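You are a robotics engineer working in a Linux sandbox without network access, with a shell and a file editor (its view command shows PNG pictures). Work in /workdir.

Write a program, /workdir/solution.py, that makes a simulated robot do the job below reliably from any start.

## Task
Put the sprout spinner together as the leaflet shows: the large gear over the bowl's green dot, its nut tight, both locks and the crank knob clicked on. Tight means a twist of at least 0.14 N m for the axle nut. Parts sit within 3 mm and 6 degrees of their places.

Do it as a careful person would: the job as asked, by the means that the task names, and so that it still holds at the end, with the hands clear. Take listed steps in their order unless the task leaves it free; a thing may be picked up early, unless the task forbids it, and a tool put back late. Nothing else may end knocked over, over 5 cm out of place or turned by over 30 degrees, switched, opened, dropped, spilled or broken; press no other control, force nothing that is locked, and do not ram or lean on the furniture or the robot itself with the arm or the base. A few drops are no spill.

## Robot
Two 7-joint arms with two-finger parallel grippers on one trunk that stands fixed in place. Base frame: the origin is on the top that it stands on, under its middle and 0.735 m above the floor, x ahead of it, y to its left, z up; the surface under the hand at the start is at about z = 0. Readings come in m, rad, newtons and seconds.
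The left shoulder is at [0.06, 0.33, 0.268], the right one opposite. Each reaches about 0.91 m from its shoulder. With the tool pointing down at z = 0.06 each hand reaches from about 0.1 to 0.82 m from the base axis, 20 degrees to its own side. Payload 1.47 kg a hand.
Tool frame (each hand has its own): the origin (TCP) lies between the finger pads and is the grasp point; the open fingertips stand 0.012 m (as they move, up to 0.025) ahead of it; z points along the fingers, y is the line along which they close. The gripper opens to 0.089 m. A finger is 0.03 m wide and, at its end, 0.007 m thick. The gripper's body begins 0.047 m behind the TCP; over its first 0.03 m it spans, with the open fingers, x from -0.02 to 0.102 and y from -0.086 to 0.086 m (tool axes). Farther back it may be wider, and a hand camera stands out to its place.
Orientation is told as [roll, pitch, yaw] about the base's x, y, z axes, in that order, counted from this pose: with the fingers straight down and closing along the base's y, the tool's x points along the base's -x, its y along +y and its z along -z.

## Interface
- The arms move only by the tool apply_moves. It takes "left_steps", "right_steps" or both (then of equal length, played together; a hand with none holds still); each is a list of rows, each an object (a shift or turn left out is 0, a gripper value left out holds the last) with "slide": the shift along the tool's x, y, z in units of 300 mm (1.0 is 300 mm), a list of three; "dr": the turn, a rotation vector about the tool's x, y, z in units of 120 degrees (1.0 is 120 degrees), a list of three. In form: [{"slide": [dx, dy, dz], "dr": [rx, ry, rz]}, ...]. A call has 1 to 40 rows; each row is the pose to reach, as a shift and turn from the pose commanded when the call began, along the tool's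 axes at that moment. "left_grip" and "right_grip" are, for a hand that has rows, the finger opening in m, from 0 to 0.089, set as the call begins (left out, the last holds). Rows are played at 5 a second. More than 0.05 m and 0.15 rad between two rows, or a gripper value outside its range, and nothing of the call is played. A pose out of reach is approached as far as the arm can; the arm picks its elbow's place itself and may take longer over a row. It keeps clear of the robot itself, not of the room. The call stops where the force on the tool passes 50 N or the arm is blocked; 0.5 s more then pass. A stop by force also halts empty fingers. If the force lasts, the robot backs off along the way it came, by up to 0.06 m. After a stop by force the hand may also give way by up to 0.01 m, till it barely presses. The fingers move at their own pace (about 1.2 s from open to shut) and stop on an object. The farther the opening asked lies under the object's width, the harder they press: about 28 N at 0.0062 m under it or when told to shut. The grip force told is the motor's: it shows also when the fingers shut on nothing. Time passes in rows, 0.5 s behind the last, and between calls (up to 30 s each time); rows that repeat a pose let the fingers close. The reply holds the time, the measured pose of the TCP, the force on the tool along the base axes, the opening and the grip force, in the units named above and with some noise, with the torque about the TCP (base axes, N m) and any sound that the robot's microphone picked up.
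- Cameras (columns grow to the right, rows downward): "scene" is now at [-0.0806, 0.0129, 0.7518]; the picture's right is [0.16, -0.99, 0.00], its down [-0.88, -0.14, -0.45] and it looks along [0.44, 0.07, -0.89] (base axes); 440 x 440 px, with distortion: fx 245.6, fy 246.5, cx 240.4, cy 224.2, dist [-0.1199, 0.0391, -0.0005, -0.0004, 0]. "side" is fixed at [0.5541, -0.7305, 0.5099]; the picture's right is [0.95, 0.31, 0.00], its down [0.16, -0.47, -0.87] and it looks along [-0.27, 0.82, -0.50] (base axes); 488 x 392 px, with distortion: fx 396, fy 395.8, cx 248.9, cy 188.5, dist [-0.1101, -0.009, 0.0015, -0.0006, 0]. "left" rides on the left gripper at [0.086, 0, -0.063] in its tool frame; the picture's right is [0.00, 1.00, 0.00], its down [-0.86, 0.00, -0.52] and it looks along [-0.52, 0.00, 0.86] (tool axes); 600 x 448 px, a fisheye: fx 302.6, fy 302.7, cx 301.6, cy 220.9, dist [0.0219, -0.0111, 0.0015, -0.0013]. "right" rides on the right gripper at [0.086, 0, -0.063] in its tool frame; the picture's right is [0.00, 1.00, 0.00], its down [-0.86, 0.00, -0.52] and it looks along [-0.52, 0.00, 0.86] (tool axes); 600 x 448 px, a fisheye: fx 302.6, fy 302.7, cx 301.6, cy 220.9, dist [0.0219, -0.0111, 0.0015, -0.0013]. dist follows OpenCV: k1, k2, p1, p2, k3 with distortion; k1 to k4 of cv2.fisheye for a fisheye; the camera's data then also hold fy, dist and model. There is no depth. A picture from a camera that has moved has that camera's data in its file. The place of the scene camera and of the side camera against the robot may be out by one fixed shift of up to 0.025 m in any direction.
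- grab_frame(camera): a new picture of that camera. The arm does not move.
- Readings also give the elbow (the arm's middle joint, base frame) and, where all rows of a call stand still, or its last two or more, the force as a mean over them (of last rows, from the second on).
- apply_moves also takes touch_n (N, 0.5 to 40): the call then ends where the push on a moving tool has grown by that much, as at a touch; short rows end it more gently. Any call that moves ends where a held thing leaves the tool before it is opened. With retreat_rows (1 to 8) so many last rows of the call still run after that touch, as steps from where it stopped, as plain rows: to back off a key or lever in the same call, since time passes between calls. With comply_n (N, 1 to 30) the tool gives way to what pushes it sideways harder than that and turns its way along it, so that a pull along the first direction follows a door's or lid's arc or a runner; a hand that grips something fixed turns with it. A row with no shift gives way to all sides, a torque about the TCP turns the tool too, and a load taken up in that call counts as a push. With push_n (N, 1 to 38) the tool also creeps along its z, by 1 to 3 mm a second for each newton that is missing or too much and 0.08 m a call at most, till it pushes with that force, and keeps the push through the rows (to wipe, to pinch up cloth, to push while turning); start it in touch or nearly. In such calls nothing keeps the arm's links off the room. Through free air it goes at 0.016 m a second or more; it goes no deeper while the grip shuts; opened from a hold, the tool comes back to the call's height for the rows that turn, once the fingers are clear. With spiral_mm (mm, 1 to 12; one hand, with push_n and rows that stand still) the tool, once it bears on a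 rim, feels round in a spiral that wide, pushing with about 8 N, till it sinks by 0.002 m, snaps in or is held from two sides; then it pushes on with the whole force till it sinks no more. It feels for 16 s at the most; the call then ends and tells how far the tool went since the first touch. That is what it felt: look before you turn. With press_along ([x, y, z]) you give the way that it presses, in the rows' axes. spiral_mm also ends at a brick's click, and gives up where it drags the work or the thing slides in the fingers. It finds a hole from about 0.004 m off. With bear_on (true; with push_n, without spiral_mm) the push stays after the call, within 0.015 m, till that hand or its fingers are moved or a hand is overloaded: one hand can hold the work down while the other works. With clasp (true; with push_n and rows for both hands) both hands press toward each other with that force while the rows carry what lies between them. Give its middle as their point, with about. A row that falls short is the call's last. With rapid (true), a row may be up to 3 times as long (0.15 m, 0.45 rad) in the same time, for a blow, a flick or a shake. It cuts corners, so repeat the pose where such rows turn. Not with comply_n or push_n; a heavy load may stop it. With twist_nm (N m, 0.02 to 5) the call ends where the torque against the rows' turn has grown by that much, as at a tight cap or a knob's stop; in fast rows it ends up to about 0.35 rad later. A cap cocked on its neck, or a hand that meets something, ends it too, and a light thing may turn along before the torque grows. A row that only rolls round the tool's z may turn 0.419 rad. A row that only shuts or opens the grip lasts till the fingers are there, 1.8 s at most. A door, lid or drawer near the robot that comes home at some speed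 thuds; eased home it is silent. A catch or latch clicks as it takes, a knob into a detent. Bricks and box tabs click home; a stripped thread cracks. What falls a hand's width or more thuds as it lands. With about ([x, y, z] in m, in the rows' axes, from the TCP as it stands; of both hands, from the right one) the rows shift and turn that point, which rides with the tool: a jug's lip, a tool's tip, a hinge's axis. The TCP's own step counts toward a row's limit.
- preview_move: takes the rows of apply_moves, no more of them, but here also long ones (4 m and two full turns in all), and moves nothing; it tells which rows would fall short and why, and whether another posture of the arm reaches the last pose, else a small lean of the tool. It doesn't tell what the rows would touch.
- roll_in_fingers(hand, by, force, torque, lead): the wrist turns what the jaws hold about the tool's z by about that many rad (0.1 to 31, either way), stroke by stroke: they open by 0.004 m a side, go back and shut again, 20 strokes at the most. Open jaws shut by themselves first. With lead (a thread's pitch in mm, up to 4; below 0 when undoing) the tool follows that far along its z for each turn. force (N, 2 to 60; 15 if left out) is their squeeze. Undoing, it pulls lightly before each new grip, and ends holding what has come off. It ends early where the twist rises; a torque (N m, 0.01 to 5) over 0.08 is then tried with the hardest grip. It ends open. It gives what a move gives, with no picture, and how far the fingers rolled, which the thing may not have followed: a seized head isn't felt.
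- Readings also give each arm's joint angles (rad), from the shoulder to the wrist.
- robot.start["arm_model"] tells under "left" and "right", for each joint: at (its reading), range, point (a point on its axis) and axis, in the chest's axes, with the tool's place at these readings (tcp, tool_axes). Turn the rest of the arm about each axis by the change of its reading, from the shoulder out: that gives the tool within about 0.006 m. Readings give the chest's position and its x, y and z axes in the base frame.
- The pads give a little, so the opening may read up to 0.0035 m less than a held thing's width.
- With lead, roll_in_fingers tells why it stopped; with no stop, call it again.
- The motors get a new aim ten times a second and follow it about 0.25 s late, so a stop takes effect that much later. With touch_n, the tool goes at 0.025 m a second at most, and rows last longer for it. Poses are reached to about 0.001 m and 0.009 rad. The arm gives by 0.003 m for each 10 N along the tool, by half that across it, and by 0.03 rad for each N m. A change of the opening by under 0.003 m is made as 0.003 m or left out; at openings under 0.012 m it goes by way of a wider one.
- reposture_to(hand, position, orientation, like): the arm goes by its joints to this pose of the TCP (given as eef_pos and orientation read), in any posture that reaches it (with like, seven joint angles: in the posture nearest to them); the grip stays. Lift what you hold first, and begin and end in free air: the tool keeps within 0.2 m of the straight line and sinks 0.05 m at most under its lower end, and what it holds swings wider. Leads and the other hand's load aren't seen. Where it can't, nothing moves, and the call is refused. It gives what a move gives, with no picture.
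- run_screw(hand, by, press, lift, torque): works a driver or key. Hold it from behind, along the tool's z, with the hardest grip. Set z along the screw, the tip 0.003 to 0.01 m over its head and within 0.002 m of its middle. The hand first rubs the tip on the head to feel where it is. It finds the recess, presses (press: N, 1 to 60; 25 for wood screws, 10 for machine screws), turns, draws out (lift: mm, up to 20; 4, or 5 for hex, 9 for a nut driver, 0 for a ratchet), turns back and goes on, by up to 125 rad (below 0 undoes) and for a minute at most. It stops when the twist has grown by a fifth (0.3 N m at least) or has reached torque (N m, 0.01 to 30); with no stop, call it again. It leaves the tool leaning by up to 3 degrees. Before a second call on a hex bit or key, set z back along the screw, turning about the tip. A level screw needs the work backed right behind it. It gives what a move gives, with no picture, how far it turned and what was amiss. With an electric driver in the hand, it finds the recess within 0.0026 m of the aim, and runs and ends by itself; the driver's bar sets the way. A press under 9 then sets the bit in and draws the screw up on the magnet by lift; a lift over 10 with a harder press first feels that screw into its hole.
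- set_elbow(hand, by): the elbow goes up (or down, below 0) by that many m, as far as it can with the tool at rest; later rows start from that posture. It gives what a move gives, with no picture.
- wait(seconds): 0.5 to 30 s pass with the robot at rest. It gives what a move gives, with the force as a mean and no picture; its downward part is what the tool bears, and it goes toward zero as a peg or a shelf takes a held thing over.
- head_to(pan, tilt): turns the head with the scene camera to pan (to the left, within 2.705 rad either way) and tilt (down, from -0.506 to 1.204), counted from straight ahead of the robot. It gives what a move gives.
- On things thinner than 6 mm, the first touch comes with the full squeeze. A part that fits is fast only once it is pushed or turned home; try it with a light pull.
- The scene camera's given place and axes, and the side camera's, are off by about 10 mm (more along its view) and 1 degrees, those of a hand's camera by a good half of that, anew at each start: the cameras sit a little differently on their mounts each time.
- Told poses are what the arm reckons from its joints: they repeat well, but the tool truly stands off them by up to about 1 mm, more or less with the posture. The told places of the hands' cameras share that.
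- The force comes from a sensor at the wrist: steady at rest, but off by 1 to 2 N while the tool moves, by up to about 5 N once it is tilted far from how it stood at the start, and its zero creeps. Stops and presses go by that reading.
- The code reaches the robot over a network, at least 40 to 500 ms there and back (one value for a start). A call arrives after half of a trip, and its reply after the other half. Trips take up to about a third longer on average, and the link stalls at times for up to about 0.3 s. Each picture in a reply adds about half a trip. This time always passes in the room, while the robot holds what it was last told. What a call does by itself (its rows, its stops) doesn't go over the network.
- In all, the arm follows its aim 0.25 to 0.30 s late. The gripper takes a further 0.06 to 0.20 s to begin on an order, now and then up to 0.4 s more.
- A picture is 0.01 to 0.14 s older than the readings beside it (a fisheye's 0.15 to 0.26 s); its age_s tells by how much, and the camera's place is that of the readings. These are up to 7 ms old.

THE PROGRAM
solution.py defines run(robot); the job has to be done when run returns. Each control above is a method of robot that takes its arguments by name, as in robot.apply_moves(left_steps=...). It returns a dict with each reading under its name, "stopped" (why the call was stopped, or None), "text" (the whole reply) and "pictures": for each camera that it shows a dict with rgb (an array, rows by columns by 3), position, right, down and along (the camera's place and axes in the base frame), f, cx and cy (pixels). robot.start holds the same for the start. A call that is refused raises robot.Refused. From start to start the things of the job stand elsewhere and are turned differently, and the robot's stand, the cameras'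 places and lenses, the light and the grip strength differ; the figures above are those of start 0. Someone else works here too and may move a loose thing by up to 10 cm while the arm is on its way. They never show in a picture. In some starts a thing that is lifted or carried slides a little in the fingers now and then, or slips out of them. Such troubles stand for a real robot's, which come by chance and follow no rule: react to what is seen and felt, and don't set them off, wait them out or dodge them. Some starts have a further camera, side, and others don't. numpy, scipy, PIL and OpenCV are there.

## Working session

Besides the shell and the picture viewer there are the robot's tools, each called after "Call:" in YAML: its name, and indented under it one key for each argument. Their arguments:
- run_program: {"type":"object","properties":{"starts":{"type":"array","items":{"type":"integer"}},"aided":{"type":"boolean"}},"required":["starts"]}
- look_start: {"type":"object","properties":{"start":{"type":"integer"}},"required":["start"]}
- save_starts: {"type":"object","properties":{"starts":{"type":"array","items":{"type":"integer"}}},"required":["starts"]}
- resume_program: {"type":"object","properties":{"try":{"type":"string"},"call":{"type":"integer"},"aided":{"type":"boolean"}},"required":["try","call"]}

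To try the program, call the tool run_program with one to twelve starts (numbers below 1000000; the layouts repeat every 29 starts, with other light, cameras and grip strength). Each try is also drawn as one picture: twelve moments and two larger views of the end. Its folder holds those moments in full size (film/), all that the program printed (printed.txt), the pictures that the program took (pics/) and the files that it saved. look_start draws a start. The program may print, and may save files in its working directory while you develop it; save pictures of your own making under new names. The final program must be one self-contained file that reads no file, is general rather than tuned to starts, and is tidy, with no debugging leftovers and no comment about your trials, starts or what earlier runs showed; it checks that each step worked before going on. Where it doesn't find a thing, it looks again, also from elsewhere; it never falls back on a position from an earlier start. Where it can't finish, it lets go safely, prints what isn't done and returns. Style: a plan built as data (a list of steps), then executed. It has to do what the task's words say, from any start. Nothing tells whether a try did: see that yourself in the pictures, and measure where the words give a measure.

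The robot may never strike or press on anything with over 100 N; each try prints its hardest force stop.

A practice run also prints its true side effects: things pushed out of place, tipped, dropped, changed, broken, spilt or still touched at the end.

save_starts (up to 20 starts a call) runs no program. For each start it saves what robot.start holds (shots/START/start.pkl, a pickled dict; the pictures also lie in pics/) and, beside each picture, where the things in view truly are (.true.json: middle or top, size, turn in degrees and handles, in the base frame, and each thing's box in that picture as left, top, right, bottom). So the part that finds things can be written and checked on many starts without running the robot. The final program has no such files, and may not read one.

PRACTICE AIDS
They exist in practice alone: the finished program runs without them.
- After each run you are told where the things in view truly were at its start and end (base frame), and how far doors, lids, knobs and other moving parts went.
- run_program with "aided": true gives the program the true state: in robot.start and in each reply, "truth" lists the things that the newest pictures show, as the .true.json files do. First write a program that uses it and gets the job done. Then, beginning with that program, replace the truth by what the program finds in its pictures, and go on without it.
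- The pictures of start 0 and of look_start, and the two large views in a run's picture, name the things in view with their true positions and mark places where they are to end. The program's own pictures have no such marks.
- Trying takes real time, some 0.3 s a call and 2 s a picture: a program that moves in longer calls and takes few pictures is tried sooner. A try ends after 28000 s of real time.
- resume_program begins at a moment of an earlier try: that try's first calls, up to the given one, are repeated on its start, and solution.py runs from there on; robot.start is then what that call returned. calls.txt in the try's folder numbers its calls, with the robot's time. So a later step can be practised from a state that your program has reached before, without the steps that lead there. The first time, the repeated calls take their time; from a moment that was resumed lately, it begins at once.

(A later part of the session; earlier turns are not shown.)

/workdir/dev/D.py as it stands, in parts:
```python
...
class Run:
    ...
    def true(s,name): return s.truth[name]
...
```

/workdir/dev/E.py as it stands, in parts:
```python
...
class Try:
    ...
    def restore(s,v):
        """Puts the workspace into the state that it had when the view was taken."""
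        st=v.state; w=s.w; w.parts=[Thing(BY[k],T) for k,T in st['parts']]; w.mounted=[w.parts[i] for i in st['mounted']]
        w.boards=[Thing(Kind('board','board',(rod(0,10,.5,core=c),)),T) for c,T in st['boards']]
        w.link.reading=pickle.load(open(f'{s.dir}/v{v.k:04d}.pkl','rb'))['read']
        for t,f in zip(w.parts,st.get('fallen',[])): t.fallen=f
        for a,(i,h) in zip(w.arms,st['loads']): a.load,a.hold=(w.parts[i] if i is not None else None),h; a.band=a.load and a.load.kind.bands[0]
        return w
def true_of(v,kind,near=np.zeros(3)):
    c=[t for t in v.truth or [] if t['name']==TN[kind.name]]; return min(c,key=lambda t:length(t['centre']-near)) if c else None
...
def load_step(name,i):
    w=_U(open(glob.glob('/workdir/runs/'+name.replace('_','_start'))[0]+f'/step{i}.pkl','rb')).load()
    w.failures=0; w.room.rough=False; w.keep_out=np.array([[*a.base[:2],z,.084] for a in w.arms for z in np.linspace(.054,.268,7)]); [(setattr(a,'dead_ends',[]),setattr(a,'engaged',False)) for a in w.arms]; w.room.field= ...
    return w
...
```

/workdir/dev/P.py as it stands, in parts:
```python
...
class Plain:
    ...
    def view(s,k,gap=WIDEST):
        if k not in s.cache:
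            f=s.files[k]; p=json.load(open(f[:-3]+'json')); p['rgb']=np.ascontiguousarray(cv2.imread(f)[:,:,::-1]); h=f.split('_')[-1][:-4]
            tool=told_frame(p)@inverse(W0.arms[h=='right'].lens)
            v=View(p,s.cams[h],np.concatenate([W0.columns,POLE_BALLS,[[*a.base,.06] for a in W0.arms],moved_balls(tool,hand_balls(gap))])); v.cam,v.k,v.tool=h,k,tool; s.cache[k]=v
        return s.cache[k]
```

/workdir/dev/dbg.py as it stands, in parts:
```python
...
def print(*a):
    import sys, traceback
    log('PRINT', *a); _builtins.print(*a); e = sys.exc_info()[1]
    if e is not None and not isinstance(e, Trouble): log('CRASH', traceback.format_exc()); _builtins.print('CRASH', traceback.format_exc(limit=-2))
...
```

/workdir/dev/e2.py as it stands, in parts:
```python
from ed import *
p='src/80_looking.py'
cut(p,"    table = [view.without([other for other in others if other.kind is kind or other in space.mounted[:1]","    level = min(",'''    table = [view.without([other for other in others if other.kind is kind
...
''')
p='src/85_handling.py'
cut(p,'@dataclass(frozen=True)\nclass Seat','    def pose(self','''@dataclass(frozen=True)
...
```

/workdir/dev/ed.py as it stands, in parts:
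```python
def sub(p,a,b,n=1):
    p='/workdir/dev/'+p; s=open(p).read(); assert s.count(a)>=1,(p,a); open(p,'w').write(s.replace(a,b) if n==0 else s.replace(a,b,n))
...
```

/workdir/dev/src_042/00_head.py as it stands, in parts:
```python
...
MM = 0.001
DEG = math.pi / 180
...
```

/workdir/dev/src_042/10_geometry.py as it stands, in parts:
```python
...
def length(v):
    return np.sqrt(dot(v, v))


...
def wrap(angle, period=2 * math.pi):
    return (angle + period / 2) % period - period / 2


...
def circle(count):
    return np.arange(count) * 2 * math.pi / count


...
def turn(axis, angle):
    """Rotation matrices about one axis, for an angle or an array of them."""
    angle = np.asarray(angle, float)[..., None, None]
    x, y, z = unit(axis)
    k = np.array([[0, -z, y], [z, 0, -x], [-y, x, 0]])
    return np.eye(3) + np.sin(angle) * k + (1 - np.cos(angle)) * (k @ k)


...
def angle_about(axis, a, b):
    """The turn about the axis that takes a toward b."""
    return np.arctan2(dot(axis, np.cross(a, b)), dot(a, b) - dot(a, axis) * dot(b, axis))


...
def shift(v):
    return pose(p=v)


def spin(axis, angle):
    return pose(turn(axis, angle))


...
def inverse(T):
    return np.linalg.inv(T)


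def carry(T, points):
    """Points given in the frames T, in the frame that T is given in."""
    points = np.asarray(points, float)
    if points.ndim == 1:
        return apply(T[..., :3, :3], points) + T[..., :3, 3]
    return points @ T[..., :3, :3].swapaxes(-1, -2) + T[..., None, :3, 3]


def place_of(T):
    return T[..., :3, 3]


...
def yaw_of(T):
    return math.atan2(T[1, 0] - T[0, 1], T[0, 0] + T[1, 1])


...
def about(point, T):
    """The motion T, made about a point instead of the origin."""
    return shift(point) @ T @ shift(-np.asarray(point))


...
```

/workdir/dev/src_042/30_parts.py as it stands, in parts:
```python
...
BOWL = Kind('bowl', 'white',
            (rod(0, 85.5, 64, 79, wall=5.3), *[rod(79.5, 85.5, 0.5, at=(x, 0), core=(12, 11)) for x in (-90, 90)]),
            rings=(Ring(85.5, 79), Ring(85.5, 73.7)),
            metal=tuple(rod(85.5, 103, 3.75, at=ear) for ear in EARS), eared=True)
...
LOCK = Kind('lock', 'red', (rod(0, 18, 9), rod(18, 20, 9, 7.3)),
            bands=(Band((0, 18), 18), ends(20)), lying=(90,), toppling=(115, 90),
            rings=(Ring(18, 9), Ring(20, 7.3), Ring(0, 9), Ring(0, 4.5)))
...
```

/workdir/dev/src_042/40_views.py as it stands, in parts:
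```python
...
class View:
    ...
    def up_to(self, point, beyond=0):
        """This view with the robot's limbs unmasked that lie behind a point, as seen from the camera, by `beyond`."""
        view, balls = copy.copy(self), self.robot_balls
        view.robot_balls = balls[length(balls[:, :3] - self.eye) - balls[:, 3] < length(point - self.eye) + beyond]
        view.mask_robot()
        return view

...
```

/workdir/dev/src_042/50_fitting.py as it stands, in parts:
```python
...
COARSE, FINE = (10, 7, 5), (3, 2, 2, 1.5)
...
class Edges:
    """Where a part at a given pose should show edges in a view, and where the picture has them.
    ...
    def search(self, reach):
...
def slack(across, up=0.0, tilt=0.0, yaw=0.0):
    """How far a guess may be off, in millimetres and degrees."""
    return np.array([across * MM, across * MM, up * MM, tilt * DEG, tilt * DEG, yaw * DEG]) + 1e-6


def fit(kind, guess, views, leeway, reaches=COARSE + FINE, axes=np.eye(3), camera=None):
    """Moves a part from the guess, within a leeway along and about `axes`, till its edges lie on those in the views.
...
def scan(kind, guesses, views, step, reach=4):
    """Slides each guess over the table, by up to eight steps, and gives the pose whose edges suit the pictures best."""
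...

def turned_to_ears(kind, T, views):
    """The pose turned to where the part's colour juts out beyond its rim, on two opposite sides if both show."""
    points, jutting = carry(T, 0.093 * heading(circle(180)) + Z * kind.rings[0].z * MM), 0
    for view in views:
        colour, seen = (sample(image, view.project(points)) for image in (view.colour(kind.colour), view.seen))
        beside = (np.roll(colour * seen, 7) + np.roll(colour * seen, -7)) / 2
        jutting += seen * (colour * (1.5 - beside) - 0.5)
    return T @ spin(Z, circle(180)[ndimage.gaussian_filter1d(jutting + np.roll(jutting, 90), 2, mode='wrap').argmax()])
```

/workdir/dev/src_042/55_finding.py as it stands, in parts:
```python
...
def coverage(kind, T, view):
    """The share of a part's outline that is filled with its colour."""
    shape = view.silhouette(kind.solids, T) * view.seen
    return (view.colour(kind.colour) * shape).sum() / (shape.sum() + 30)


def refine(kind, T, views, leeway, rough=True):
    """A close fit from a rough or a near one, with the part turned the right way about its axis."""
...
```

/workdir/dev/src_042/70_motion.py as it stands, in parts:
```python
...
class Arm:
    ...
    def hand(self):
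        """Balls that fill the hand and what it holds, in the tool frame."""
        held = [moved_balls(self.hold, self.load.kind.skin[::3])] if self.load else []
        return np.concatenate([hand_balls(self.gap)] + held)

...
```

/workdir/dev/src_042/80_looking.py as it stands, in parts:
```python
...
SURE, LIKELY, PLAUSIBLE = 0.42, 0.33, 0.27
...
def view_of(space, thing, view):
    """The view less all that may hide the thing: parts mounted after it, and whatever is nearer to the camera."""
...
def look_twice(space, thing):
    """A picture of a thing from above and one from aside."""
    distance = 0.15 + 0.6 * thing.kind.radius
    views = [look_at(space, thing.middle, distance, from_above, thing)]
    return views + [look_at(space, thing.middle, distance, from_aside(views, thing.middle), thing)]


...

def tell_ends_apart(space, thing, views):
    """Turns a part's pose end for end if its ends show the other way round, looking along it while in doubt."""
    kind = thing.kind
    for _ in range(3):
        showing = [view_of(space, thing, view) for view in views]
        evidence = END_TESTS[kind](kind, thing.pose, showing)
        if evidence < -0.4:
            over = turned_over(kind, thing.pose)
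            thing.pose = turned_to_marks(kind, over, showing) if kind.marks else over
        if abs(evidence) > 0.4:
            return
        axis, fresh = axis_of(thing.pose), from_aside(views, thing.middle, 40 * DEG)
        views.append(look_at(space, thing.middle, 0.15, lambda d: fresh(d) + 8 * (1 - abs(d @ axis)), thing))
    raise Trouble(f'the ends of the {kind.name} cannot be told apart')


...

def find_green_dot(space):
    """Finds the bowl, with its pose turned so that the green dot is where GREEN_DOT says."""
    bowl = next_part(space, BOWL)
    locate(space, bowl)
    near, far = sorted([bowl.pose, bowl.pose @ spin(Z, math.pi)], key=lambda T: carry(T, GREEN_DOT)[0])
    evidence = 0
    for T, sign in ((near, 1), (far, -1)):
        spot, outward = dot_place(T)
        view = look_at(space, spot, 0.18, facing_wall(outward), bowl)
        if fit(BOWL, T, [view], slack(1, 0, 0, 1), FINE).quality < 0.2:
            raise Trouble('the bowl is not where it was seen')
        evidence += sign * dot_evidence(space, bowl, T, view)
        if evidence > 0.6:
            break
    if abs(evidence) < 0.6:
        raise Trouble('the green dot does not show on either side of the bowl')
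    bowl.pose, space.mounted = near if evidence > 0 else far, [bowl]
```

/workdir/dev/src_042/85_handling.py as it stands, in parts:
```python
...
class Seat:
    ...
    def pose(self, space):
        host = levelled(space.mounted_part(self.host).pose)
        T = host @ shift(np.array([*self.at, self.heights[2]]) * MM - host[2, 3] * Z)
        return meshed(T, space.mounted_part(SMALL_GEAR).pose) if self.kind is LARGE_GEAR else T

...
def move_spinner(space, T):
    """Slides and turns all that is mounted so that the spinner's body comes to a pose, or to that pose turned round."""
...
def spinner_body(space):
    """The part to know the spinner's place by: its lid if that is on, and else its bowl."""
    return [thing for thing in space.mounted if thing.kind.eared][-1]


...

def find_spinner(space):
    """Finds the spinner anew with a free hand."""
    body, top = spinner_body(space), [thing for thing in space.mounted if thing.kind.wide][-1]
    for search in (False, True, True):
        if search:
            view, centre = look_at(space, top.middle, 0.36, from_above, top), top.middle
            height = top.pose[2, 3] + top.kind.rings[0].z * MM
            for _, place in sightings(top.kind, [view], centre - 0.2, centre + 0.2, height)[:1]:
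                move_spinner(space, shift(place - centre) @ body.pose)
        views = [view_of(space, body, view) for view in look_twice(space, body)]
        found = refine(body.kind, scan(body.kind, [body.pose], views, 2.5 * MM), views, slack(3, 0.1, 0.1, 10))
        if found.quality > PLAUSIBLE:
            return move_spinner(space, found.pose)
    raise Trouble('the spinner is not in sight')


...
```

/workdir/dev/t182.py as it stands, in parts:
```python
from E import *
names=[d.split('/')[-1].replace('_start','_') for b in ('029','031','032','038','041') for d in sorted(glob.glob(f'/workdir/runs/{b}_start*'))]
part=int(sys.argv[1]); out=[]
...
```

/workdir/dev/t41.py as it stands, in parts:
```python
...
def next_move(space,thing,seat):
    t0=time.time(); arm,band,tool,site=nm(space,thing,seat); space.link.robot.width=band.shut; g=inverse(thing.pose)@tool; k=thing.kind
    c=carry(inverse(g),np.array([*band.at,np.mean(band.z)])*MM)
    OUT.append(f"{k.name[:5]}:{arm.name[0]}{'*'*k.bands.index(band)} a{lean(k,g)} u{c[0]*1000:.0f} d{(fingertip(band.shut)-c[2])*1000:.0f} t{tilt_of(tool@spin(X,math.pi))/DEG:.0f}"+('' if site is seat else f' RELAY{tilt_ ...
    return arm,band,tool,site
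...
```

View /workdir/view/a.png

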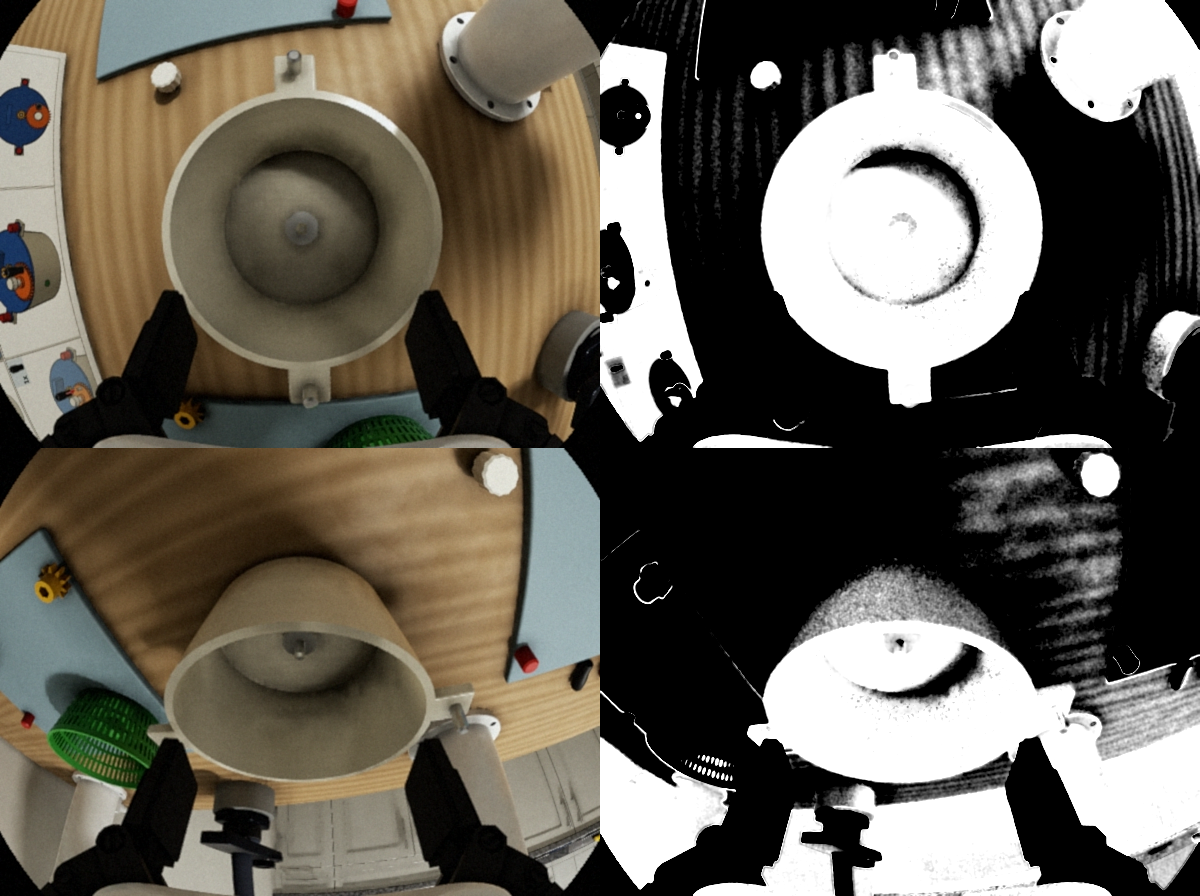

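View /workdir/view/b.png

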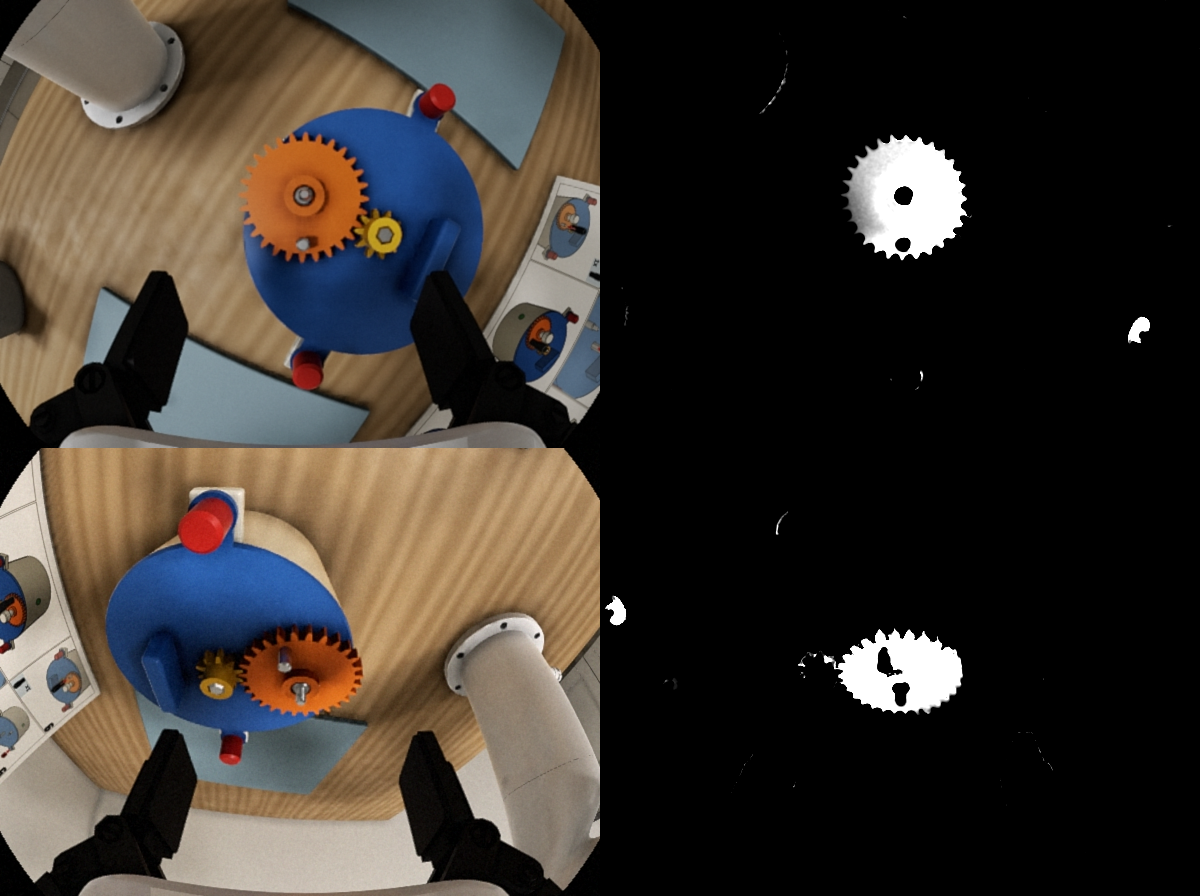

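```bash
cd /workdir/dev; export OMP_NUM_THREADS=1 OPENBLAS_NUM_THREADS=1; cat > e1.py <<'E'
from ed import *
sub('src/50_fitting.py', '''def turned_to_ears(kind, T, views):''', '''def ear_edges(kind, T, view):
    """How many pixels of edge a view shows along the ears of a part at this pose."""
    edges = Edges(kind, T, view, 5)
    if not len(edges.points):
        return 0
    edges.search(2)
    return (edges.strength * edges.pixels) @ (length(carry(inverse(T), edges.points)[:, :2]) > 0.082)


def turned_to_ears(kind, T, views):''')
sub('src/80_looking.py', '''def tell_ends_apart(''', '''def tell_ends_apart(''')
sub('src/85_handling.py', '''def find_spinner(space):
    """Finds the spinner anew with a free hand."""
    body, top = spinner_body(space), [thing for thing in space.mounted if thing.kind.wide][-1]
''', '''def turn_to_locks(space, locks, views):
    """Sets the spinner's turn by where its locks show, since they hide the ears of its lid."""
    body, angles = spinner_body(space).pose, []
    for lock in locks:
        guesses = about(place_of(body), spin(Z, np.arange(-30, 31, 5) * DEG)) @ lock.pose
        found = fit(LOCK, scan(LOCK, guesses, views, 0.7 * MM), views, slack(3, 0.5), (4, *FINE))
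        if found.quality > PLAUSIBLE and max(coverage(LOCK, found.pose, view) for view in views) > 0.5:
            angles.append(angle_about(Z, place_of(lock.pose - body), place_of(found.pose - body)))
    if angles:
        move_spinner(space, body @ spin(Z, np.mean(angles)))


def fit_spinner(space, views):
    """Sets the spinner's place and turn from close pictures, and tells whether they show it."""
    body, locks = spinner_body(space), [thing for thing in space.mounted if thing.kind is LOCK]
    showing = [view_of(space, body, view) for view in views]
    guess = scan(body.kind, [body.pose], showing, 2.5 * MM)
    found = refine(body.kind, guess, showing, slack(3, 0.1, 0.1, 0 if locks else 10), rough=not locks)
    if found.quality <= PLAUSIBLE:
        return False
    if body.kind is BOWL:  # Its colour is too like that of the room to tell its turn for certain.
        turned = max(found.pose @ spin(Z, circle(240)[:120]),
                     key=lambda T: sum(ear_edges(BOWL, T, view) for view in showing))
        found = fit(BOWL, turned, showing, slack(1, 0.1, 0.1, 2), FINE)
    move_spinner(space, found.pose)
    turn_to_locks(space, locks, [view.up_to(body.middle, body.kind.radius) for view in views])
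    return True


def find_spinner(space):
    """Finds the spinner anew with a free hand."""
    body, top = spinner_body(space), [thing for thing in space.mounted if thing.kind.wide][-1]
''')
sub('src/85_handling.py', '''        views = [view_of(space, body, view) for view in look_twice(space, body)]
        found = refine(body.kind, scan(body.kind, [body.pose], views, 2.5 * MM), views, slack(3, 0.1, 0.1, 10))
        if found.quality > PLAUSIBLE:
            return move_spinner(space, found.pose)
''', '''        if fit_spinner(space, look_twice(space, body)):
            return
''')
E
python e1.py; cat > t186.py <<'E'
from E import *
names=[d.split('/')[-1].replace('_start','_') for b in ('041','038','032','031','029') for d in sorted(glob.glob(f'/workdir/runs/{b}_start*'))]
part=int(sys.argv[1]); rng=np.random.default_rng(part); t00=time.time()
def test(name,tag,w,vs,true):
    move_spinner(w,shift(np.r_[rng.normal(size=2)*.005,0])@spinner_body(w).pose@spin(Z,rng.choice([-8,-4,4,8])*DEG))
    t0=time.time(); ok=fit_spinner(w,vs); b=spinner_body(w).pose
    return f'{tag}{len(w.mounted)}:{"" if ok else "FAIL"}{wrap(yaw_of(b)-true[2]*DEG,math.pi)/DEG:+.1f}/{length(b[:2,3]-true[:2])*1000:.1f}'+(f'[{time.time()-t0:.0f}s]' if time.time()-t0>3 else '')
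from P import Plain
if part==0:
    B=pose(turn(Z,-97*DEG),np.array([0.283,-0.2,0])); p=Plain('042_217',B); w=load_step('038_179',3); 
    for ks,i in (((51,55),3),((148,152),5)):
        w=load_step('038_179',i); w.parts=list(w.mounted); move_spinner(w,B); print('217',test('217','',w,[p.view(k) for k in ks],np.array([.283,-.2005,-97])))
else:
    p=Plain('042_222',pose())
    for ks,i in (((340,343),10),((414,417),11),((431,437),11)):
        w=load_step('038_179',i); w.parts=list(w.mounted); move_spinner(w,pose(turn(Z,-82*DEG),np.array([.334,.3,0]))); print('222',test('222','',w,[p.view(k) for k in ks],np.array([.333,.3,-82 if i==10 else -86])))
for name in names[part::2]:
    if time.time()-t00>75: break
    try:
        t=Try(name); C=t.calls; out=[]; done=set()
        for i,(k,c,tag) in enumerate(C[:-2]):
            first=tag=='locate' and C[i+1][2]=='find_green_dot'
            if first or (tag in('inspect','find_spinner') and C[i-1][2]==tag and C[i+1][2]!=tag):
                w=t.restore(t.view(k if not first else C[i+1][0]))
                if first: w.mounted=[next(x for x in w.parts if x.kind is BOWL)]
                if len(w.mounted) in done or len(w.mounted) in (2,4) or len(done)>3: continue
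                done.add(len(w.mounted)); tr=true_of(t.view(k),spinner_body(w).kind) or true_of(t.view(k),BOWL)
                out.append(test(name,tag[0],w,[t.view(C[i-1][0]),t.view(k)],np.r_[tr['centre'][:2],tr['yaw']]))
        print(name,*out,flush=True)
    except Exception as e: print(name,repr(e)[:100])
E
(timeout 120 python t186.py 0 > /tmp/a.txt 2>&1 & timeout 120 python t186.py 1 > /tmp/b.txt 2>&1; wait); cat /tmp/a.txt /tmp/b.txt
```

```text
217 1:-0.6/0.1
217 3:-0.4/0.5
041_213 l1:-0.6/0.9 i3:-0.4/1.1 i7:+0.6/0.9 i8:+0.4/0.9
041_215 l1:+0.1/1.7 i3:+0.5/0.6 i7:+0.5/0.5 i8:+0.4/1.1
038_177 l1:-0.5/1.6 i3:-0.1/1.4 i7:-0.3/0.2 i8:-0.1/0.9
038_179 l1:+0.1/0.5 i3:+0.5/1.4 i7:+0.1/0.7 i8:+0.1/0.7
038_183 l1:+0.3/0.7 i3:-0.4/0.7 i7:-0.1/0.4 i8:-0.1/0.4
038_191 l1:+0.4/0.8 i3:+0.5/1.0 f5:+0.3/0.4 i7:+0.3/0.4
038_197 l1:-0.0/0.6 i3:+0.0/0.3 i7:+0.3/0.9 f8:+0.2/0.6
032_150 l1:+0.4/1.2 i3:+0.1/1.8 f6:+0.7/0.8 i7:-0.0/0.7
032_154 l1:-0.1/0.3 i3:-0.4/0.2 f6:+0.2/1.1 i7:+0.4/0.2
032_157 l1:+0.6/1.5 i3:+0.2/0.9 f6:+0.4/0.8
031_150 l1:+0.3/1.0 i3:-0.1/1.9 i7:+0.4/0.7
031_153 l1:+0.1/0.8 i3:-0.2/0.7 i7:+0.3/0.6
031_155 l1:-0.6/0.2 i3:-0.6/0.5 i7:-0.3/0.7
031_157 l1:+0.3/1.4 i3:+0.1/0.9 f5:-0.5/1.2 i7:+0.4/0.7
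031_159 l1:+0.3/0.3 i3:+0.3/0.4 i7:-0.2/0.9
031_161 l1:+0.3/0.7 i3:+0.4/1.0 f5:+0.4/0.6 i7:+0.1/1.1
029_129 l1:-0.0/0.5 i3:+0.1/0.7 i7:-0.3/0.4 i8:-0.2/0.7
029_131 l1:-0.1/0.2 i3:+0.6/0.6 i7:-0.5/0.1 i8:+0.0/0.6
029_133 l1:+0.5/0.4 i3:+0.7/0.7 i7:-0.4/0.1 i8:-0.4/0.2
029_135 l1:+0.5/0.7 i3:+0.3/0.7 i7:-0.3/1.2 i8:-0.2/0.8
029_137 l1:-0.7/0.2 i3:-0.2/0.6 i7:+0.2/0.3 i8:+0.0/0.7
029_139 l1:-0.1/0.5 i3:-0.1/0.4 i7:-0.2/0.8 f8:-0.0/0.5
222 7:-4.8/1.7
222 8:-0.8/1.5
222 8:-0.4/1.8
041_214 l1:+0.1/0.6 i3:-0.3/0.3 i7:+0.4/0.6 i8:+0.1/0.4
038_174 l1:+0.3/0.6 i3:-0.1/0.6 i7:-0.7/0.2 i8:+0.3/1.1
038_178 l1:-0.5/0.9 i3:-0.5/2.2 i7:+0.3/1.2 i8:+0.7/1.8
038_182 l1:+0.0/1.3 i3:+0.1/1.1 i7:+0.5/2.6 i8:+0.2/1.3
038_188 l1:-0.2/0.7 i3:-1.2/1.0 i7:-0.1/0.4 i8:-0.0/1.2
038_196 l1:-0.7/0.3 i3:-0.8/0.8 i7:-0.5/0.5 i8:-0.5/0.4
032_149 l1:-0.5/0.5 i3:-0.7/0.6 f6:-0.6/0.5 i7:+0.2/0.1
032_153 l1:+0.0/0.6 i3:+0.5/0.4 f6:-0.3/0.5 i7:+0.5/0.7
032_155 l1:-0.7/0.5 i3:-0.3/0.2 f6:+0.6/0.4 i7:-0.4/0.7
031_149 l1:-0.5/0.7 i3:-0.7/0.7 f7:-0.3/0.7
031_152 l1:-0.3/0.2 i3:-0.2/0.5 i7:+0.0/0.7 i8:+0.0/1.1
031_154 l1:-0.0/0.2 i3:-0.0/0.4 i7:-0.1/0.7
031_156 l1:+0.2/0.4 i3:-0.1/1.2 i7:+0.2/0.8
031_158 l1:+0.1/1.0 i3:+0.1/1.2 i7:-0.1/0.5 i8:-0.1/0.7
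031_160 l1:+0.4/0.5 i3:+0.6/0.8 i7:+0.3/0.6
029_128 l1:+0.6/1.4 i3:+0.5/1.2 i7:+0.3/0.5 i8:+0.4/0.4
029_130 l1:-0.6/1.6 i3:-0.3/0.9 i7:-0.8/1.1 i8:-0.5/1.2
029_132 l1:+0.3/0.5 i3:+0.4/0.7 i7:+0.2/0.4 i8:+0.2/0.6
029_134 l1:-0.5/0.8 i3:+0.1/0.6 i7:+0.3/0.6 i8:-0.3/1.1
029_136 l1:+0.0/1.0 i3:-0.2/0.8 i7:+0.0/0.0 i8:-0.0/1.0
029_138 l1:-0.2/0.5 i3:+0.2/0.7 i7:-0.5/0.2 i8:-0.2/0.8
```

```bash
cd /workdir/dev; cat src/90_plan.py; grep -n "def mount" -A60 src/85_handling.py; grep -n "def find_spinner" -B45 -A30 src/85_handling.py; grep -n "def find_green_dot" -A45 src/80_looking.py; cat ed.py
```

```text
# ---------------------------------------------------------------- the plan

ATTEMPTS = 10


@dataclass(frozen=True)
class Step:
    text: str
    action: object
    arguments: tuple = ()


def fitting(text, *seat, **more):
    return Step(text, mount, (Seat(*seat, **more),))


NUT_SEAT = Seat(NUT, LID, AXLE, (135, 115, 111), screw_tight, sweep=NUT_SWEEP, travel=6.5)
PLAN = [
    Step('look over the table', first_look),
    Step('calibrate the hand cameras', calibrate_cameras),
    Step('find the bowl and its green dot', find_green_dot),
    fitting('basket onto the centre pin', BASKET, BOWL, (0, 0), (120, 24, 10), rest),
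    fitting('drive disc onto the basket', DISC, BOWL, (0, 0), (120, 71, 64), rest),
    fitting('lid on, its axle over the green dot', LID, BOWL, (0, 0), (130, 110, 85.6), rest),
    fitting('click the first lock on', LOCK, LID, EARS[0], (125, 103, 92), click, travel=1.5),
    fitting('click the second lock on', LOCK, LID, EARS[1], (125, 103, 92), click, travel=1.5),
    Step('slide the spinner out if it stands too close for turning the nut', bring_within_reach, (NUT_SEAT,)),
    fitting('small gear onto the shaft', SMALL_GEAR, LID, (0, 0), (132, 110, 90), rest, sweep=35),
    fitting('large gear onto the axle', LARGE_GEAR, LID, AXLE, (135, 115, 90), rest, sweep=8),
    Step('screw the nut tight', mount, (NUT_SEAT,)),
    fitting('click the knob onto the crank pin', KNOB, LARGE_GEAR, CRANK, (155, 111, 99.5), click, travel=1.5),
    Step('take the hands clear', withdraw),
]


def carry_out(space, step):
    """Tries a step, clearing up after each failure and searching for what is lost. Tells whether it was done."""
    for space.failures in range(ATTEMPTS):
        try:
            recover(space)
            search_table(space)
            step.action(space, *step.arguments)
            return True
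        except Exception as trouble:
            print(f'{step.text}: {trouble}')
    return False


def run(robot):
    space = Workspace(robot)
    for index, step in enumerate(PLAN):
        if not carry_out(space, step):
            give_up(space)
            print('Not done:', '; '.join(step.text for step in PLAN[index:]))
            return
    print('The spinner is put together.')
459:def mount(space, seat):
460-    """Brings a part to its seat, fits it and checks it: by sight, unless its click or its torque has told."""
461-    secure(space)
462-    if seat.kind is KNOB:
463-        find_crank_pin(space)
464-    arm = fetch(space, seat)
465-    thing = arm.load
466-    for last in (False, True):
467-        target = aim(space, arm, seat)
468-        if slide_on(arm, seat, target):
469-            break
470-        lift_clear(arm)
471-        if last:
472-            raise Trouble(f'the {seat.kind.name} does not go onto its seat')
473-    drag = place_of(thing.pose - target) * [1, 1, 0]
474-    dragged = length(drag) > 2.5 * MM
475-    if dragged and seat.host is not LARGE_GEAR:
476-        move_spinner(space, shift(drag) @ spinner_body(space).pose)
477-    seat.finish(space, arm)
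478-    thing.pose = pose(turn(Z, yaw_of(thing.pose)), place_of(seat.pose(space)) - seat.travel * MM * Z)
479-    space.mounted.append(thing)
480-    if seat.finish is rest:
481-        inspect(space, thing, dragged)
482-    elif dragged:
483-        with contextlib.suppress(Trouble):
484-            find_spinner(space)
485-
486-
487-def withdraw(space):
488-    """Takes both hands well away from the spinner."""
489-    secure(space)
490-    for arm in space.arms:
491-        if not space.make_way(arm, np.array([[*space.mounted[0].middle, 0.16]])):
492-            raise Blocked(f'the {arm.name} hand finds no way from the spinner')
493-
494-
495-def recover(space):
496-    """Leaves both hands empty and clear, with what they held lying on the table."""
497-    for arm in space.arms:
498-        if arm.load:
499-            lift_clear(arm)
500-            put_down(space, arm, min(resting_sites(space, arm.load),
501-                                     key=lambda site: placings(space, arm, site)[1].min() + 2 * tilt_of(site.pose)))
502-        elif arm.engaged:
503-            let_go(space, arm)
504-
505-
506-def give_up(space):
507-    """Sets down whatever is still held: on a free spot or else straight below."""
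508-    with contextlib.suppress(Exception):
509-        recover(space)
510-    for arm in space.arms:
511-        if arm.load:
512-            with contextlib.suppress(Trouble):
513-                arm.feel_to(shift(-arm.load.bottom * Z) @ arm.tool, 3 * MM, 3)
514-                let_go(space, arm)
180-    """The part to know the spinner's place by: its lid if that is on, and else its bowl."""
181-    return [thing for thing in space.mounted if thing.kind.eared][-1]
182-
183-
184-def check_spinner(space, view):
185-    """Tells whether a view shows the spinner where it was, and corrects its place, the more the steeper the view."""
186-    body = spinner_body(space)
187-    found = fit(body.kind, body.pose, [view_of(space, body, view)], slack(1.5, 0.7, 0.1, 0.5), (5, *FINE))
188-    change = untwist(inverse(body.pose) @ found.pose)
189-    if found.quality < LIKELY or found.share_seen < 0.1 or length(change[:2]) > 3.5 * MM:
190-        return False
191-    trust = 0.7 * ramp(unit(view.eye - carry(body.pose, body.kind.rings[0].centre))[2], 0.25, 0.6)
192-    move_spinner(space, body.pose @ twist(trust * change))
193-    return True
194-
195-
196-def turn_to_locks(space, locks, views):
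197-    """Sets the spinner's turn by where its locks show, since they hide the ears of its lid."""
198-    body, angles = spinner_body(space).pose, []
199-    for lock in locks:
200-        guesses = about(place_of(body), spin(Z, np.arange(-30, 31, 5) * DEG)) @ lock.pose
201-        found = fit(LOCK, scan(LOCK, guesses, views, 0.7 * MM), views, slack(3, 0.5), (4, *FINE))
202-        if found.quality > PLAUSIBLE and max(coverage(LOCK, found.pose, view) for view in views) > 0.5:
203-            angles.append(angle_about(Z, place_of(lock.pose - body), place_of(found.pose - body)))
204-    if angles:
205-        move_spinner(space, body @ spin(Z, np.mean(angles)))
206-
207-
208-def fit_spinner(space, views):
209-    """Sets the spinner's place and turn from close pictures, and tells whether they show it."""
210-    body, locks = spinner_body(space), [thing for thing in space.mounted if thing.kind is LOCK]
211-    showing = [view_of(space, body, view) for view in views]
212-    guess = scan(body.kind, [body.pose], showing, 2.5 * MM)
213-    found = refine(body.kind, guess, showing, slack(3, 0.1, 0.1, 0 if locks else 10), rough=not locks)
214-    if found.quality <= PLAUSIBLE:
215-        return False
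216-    if body.kind is BOWL:  # Its colour is too like that of the room to tell its turn for certain.
217-        turned = max(found.pose @ spin(Z, circle(240)[:120]),
218-                     key=lambda T: sum(ear_edges(BOWL, T, view) for view in showing))
219-        found = fit(BOWL, turned, showing, slack(1, 0.1, 0.1, 2), FINE)
220-    move_spinner(space, found.pose)
221-    turn_to_locks(space, locks, [view.up_to(body.middle, body.kind.radius) for view in views])
222-    return True
223-
224-
225:def find_spinner(space):
226-    """Finds the spinner anew with a free hand."""
227-    body, top = spinner_body(space), [thing for thing in space.mounted if thing.kind.wide][-1]
228-    for search in (False, True, True):
229-        if search:
230-            view, centre = look_at(space, top.middle, 0.36, from_above, top), top.middle
231-            height = top.pose[2, 3] + top.kind.rings[0].z * MM
232-            for _, place in sightings(top.kind, [view], centre - 0.2, centre + 0.2, height)[:1]:
233-                move_spinner(space, shift(place - centre) @ body.pose)
234-        if fit_spinner(space, look_twice(space, body)):
235-            return
236-    raise Trouble('the spinner is not in sight')
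237-
238-
239-def seat_cost(space, seat, way=np.zeros(3)):
240-    """The least cost of working at a seat if the spinner stood some way off, and then a little nearer to the robot."""
241-    body = spinner_body(space).pose
242-    move_spinner(space, shift(way - 0.01 * X) @ body)
243-    cost = seat.site(space).table(space, Thing(seat.kind, pose()))[0].min()
244-    move_spinner(space, body)
245-    return cost
246-
247-
248-def best_slide(space, seat):
249-    """A short way over free table that takes the spinner to where a hand gets at a seat."""
250-    ways = np.linspace(0.02, 0.1, 5)[:, None, None] * heading(circle(12))
251-    bowls = moved_balls(shift(ways + (BOARD_TOP + MM) * Z) @ space.mounted_part(BOWL).pose, BOWL.skin)
252-    ways = ways[np.minimum.accumulate(space.clearance(bowls, space.mounted)) > 4 * MM]
253-    costs = np.array([seat_cost(space, seat, way) for way in ways]) + 20 * ramp(length(ways), 0.04, 0.1)
254-    if not np.isfinite(costs).any():
255-        raise Trouble(f'there is no place near by where a hand gets at the seat of the {seat.kind.name}')
288:def find_green_dot(space):
289-    """Finds the bowl, with its pose turned so that the green dot is where GREEN_DOT says."""
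290-    bowl = next_part(space, BOWL)
291-    locate(space, bowl)
292-    near, far = sorted([bowl.pose, bowl.pose @ spin(Z, math.pi)], key=lambda T: carry(T, GREEN_DOT)[0])
293-    evidence = 0
294-    for T, sign in ((near, 1), (far, -1)):
295-        spot, outward = dot_place(T)
296-        view = look_at(space, spot, 0.18, facing_wall(outward), bowl)
297-        if fit(BOWL, T, [view], slack(1, 0, 0, 1), FINE).quality < 0.2:
298-            raise Trouble('the bowl is not where it was seen')
299-        evidence += sign * dot_evidence(space, bowl, T, view)
300-        if evidence > 0.6:
301-            break
302-    if abs(evidence) < 0.6:
303-        raise Trouble('the green dot does not show on either side of the bowl')
304-    bowl.pose, space.mounted = near if evidence > 0 else far, [bowl]
def sub(p,a,b,n=1):
    p='/workdir/dev/'+p; s=open(p).read(); assert s.count(a)>=1,(p,a); open(p,'w').write(s.replace(a,b) if n==0 else s.replace(a,b,n))
def cut(p,a,b,new):
    p='/workdir/dev/'+p; s=open(p).read(); i=s.index(a); j=s.index(b,i+1) if b else len(s); open(p,'w').write(s[:i]+new+s[j:])
```

```bash
cd /workdir/dev; grep -n "def look_at" -A48 src/80_looking.py; grep -n "def look_twice" -A22 src/*.py; grep -n "def make_way" -A30 src/*.py; grep -n "def aim" -A40 src/85_handling.py; grep -n "find_spinner" src/*.py
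```

```text
31:def look_at(space, point, distance, preference, thing=None):
32-    """A picture of a point from whichever free hand gets one most easily, with a `preference` for where from."""
33-    options = []
34-    for arm, farther in itertools.product([arm for arm in space.arms if not arm.load], (0, 0.05, 0.11, 0.17)):
35-        tools = arm.facing(point, distance + farther, circle(18)[:, None], STRAIGHT_DOWN + 0.27 * np.arange(-3, 3))
36-        directions = unit(place_of(tools @ arm.lens) - point)
37-        sight = point + directions[:, None] * np.linspace(0.03, distance, 12)[:, None]
38-        sight = np.concatenate([sight, np.zeros(sight.shape[:-1] + (1,))], -1)
39-        free = np.minimum(space.clearance(sight, [thing]), apart(sight, space.columns))
40-        whim = min(space.failures, 3) * space.dice.random(len(tools))
41-        options.append((arm, tools, preference(directions) + 15 * farther + 3 * ramp(free, 0.012, 0) + whim))
42-    arm = space.reach_best(options)
43-    space.open_hand(arm)
44-    return space.snap(arm)
45-
46-
47-def view_of(space, thing, view):
48-    """The view less all that may hide the thing: parts mounted after it, and whatever is nearer to the camera."""
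49-    view = view.up_to(thing.middle, thing.kind.radius)
50-    below = (space.mounted if space.on_spinner(thing) else []) + [thing]
51-    below = below[:below.index(thing) + 1]
52-    hiders = [other for other in space.parts if other not in below and (
53-        other in space.mounted and thing in space.mounted
54-        or length(other.middle - view.eye) < length(thing.middle - view.eye))]
55-    bowl = next((other for other in below if other.kind is BOWL), None)
56-    return view.without(hiders, bowl if bowl is not thing and thing.middle[2] < BOWL.height + 0.01 else None)
57-
58-
59-def look_twice(space, thing):
60-    """A picture of a thing from above and one from aside."""
61-    distance = 0.15 + 0.6 * thing.kind.radius
62-    views = [look_at(space, thing.middle, distance, from_above, thing)]
63-    return views + [look_at(space, thing.middle, distance, from_aside(views, thing.middle), thing)]
64-
65-
66-def photograph_table(space):
67-    """Overlapping pictures of the whole table from the hands, along a line ahead of the robot, each time another."""
68-    ahead, span, views = next(space.search_lines), GROUND[space.room.table][:, 1], []
69-    for aside in (0.42, 0.2, 0, -0.2, -0.42):
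70-        point = np.array([ahead, (span.min() + span.max()) / 2 + aside, 0])
71-        azimuths = (np.arange(-40, 41, 20) + np.array([[0], [180]])).reshape(-1, 1) * DEG
72-        options = [(arm, arm.facing(point, 0.44, azimuths, np.array([0.4, STRAIGHT_DOWN])), 0) for arm in space.arms]
73-        with contextlib.suppress(Blocked):
74-            views.append(space.snap(space.reach_best(options)))
75-            views[-1].learn_cast(WORK_STRIP)
76-    if len(views) < 3:
77-        raise Trouble('the hands get too few pictures of the table')
78-    return views
79-
src/80_looking.py:59:def look_twice(space, thing):
src/80_looking.py-60-    """A picture of a thing from above and one from aside."""
src/80_looking.py-61-    distance = 0.15 + 0.6 * thing.kind.radius
src/80_looking.py-62-    views = [look_at(space, thing.middle, distance, from_above, thing)]
src/80_looking.py-63-    return views + [look_at(space, thing.middle, distance, from_aside(views, thing.middle), thing)]
src/80_looking.py-64-
src/80_looking.py-65-
src/80_looking.py-66-def photograph_table(space):
src/80_looking.py-67-    """Overlapping pictures of the whole table from the hands, along a line ahead of the robot, each time another."""
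src/80_looking.py-68-    ahead, span, views = next(space.search_lines), GROUND[space.room.table][:, 1], []
src/80_looking.py-69-    for aside in (0.42, 0.2, 0, -0.2, -0.42):
src/80_looking.py-70-        point = np.array([ahead, (span.min() + span.max()) / 2 + aside, 0])
src/80_looking.py-71-        azimuths = (np.arange(-40, 41, 20) + np.array([[0], [180]])).reshape(-1, 1) * DEG
src/80_looking.py-72-        options = [(arm, arm.facing(point, 0.44, azimuths, np.array([0.4, STRAIGHT_DOWN])), 0) for arm in space.arms]
src/80_looking.py-73-        with contextlib.suppress(Blocked):
src/80_looking.py-74-            views.append(space.snap(space.reach_best(options)))
src/80_looking.py-75-            views[-1].learn_cast(WORK_STRIP)
src/80_looking.py-76-    if len(views) < 3:
src/80_looking.py-77-        raise Trouble('the hands get too few pictures of the table')
src/80_looking.py-78-    return views
src/80_looking.py-79-
src/80_looking.py-80-
src/80_looking.py-81-def nearest_views(views, point):
src/70_motion.py:317:    def make_way(self, idle, swept):
src/70_motion.py-318-        """Parks the idle arm where the working one, sweeping through these balls, will not come."""
src/70_motion.py-319-        if apart(idle.bulk(idle.q), swept) > 0.04:
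src/70_motion.py-320-            return True
src/70_motion.py-321-        working, side = self.other(idle), np.sign(idle.base[1])
src/70_motion.py-322-        spots = [idle.resting(side * azimuth * DEG, radius, height, idle.q) for azimuth in range(-30, 110, 15)
src/70_motion.py-323-                 for radius, height in ((0.3, 0.36), (0.42, 0.36), (0.3, 0.55))]
src/70_motion.py-324-        spots = np.array([q for q in (*spots, idle.raised(idle.q, 0.4)) if q is not None])
src/70_motion.py-325-        room = apart(idle.bulk(spots), swept)
src/70_motion.py-326-        merit = np.minimum(room, 0.2) - 0.04 * abs(spots - idle.q).max(1)
src/70_motion.py-327-        good = np.flatnonzero((room > 5 * MM) & (self.posture_clearance(idle, spots) > GOOD_CLEARANCE))
src/70_motion.py-328-        for q in spots[good[np.argsort(-merit[good])][:4]]:
src/70_motion.py-329-            for stops in self.free_routes(idle, q, working.bulk(working.q)):
src/70_motion.py-330-                idle.follow(stops)
src/70_motion.py-331-                return True
src/70_motion.py-332-        return False
src/70_motion.py-333-
src/70_motion.py-334-    def travel(self, arm, target, then=()):
src/70_motion.py-335-        """Takes an arm to a tool pose, with room to go on to the poses `then`. A pose that it fails at is noted."""
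src/70_motion.py-336-        self.setbacks.append((arm, target))
src/70_motion.py-337-        goal, *onward = arm.chain.postures(np.array([target, *then]))
src/70_motion.py-338-        if not np.isfinite([goal, *onward]).all():
src/70_motion.py-339-            raise Blocked(f'the {arm.name} arm does not reach there')
src/70_motion.py-340-        for stops in itertools.islice(self.free_routes(arm, goal), 4):
src/70_motion.py-341-            swept = arm.bulk(np.array([*joint_path(stops)[::3], goal, *onward])).reshape(-1, 4)
src/70_motion.py-342-            if self.make_way(self.other(arm), swept):
src/70_motion.py-343-                arm.follow(stops, target)
src/70_motion.py-344-                self.setbacks.pop()
src/70_motion.py-345-                return
src/70_motion.py-346-        raise Blocked(f'the {arm.name} arm has no free way')
src/70_motion.py-347-
444:def aim(space, arm, seat):
445-    """Brings the held part to above its seat, checks on both, and gives the pose that the part is to have."""
446-    for searched in (False, True):
447-        target = inverse(seat.pose(space)) @ carry_to(space, arm, seat.site(space))
448-        view = space.snap(arm)
449-        check_hold(arm, view)
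450-        if check_spinner(space, view) or searched:
451-            return seat.pose(space) @ target
452-        find_spinner(space)
453-
454-
455-def lift_clear(arm):
456-    arm.feel_to(shift(max(0.135 - arm.load.bottom, 0.01) * Z) @ arm.tool, 5 * MM, 2 * GUARD_FORCE)
457-
458-
459-def mount(space, seat):
460-    """Brings a part to its seat, fits it and checks it: by sight, unless its click or its torque has told."""
461-    secure(space)
462-    if seat.kind is KNOB:
463-        find_crank_pin(space)
464-    arm = fetch(space, seat)
465-    thing = arm.load
466-    for last in (False, True):
467-        target = aim(space, arm, seat)
468-        if slide_on(arm, seat, target):
469-            break
470-        lift_clear(arm)
471-        if last:
472-            raise Trouble(f'the {seat.kind.name} does not go onto its seat')
473-    drag = place_of(thing.pose - target) * [1, 1, 0]
474-    dragged = length(drag) > 2.5 * MM
475-    if dragged and seat.host is not LARGE_GEAR:
476-        move_spinner(space, shift(drag) @ spinner_body(space).pose)
477-    seat.finish(space, arm)
478-    thing.pose = pose(turn(Z, yaw_of(thing.pose)), place_of(seat.pose(space)) - seat.travel * MM * Z)
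479-    space.mounted.append(thing)
480-    if seat.finish is rest:
481-        inspect(space, thing, dragged)
482-    elif dragged:
483-        with contextlib.suppress(Trouble):
484-            find_spinner(space)
src/85_handling.py:225:def find_spinner(space):
src/85_handling.py:263:    find_spinner(space)
src/85_handling.py:271:    find_spinner(space)
src/85_handling.py:285:            find_spinner(space)
src/85_handling.py:417:                find_spinner(space)
src/85_handling.py:452:        find_spinner(space)
src/85_handling.py:484:            find_spinner(space)
```

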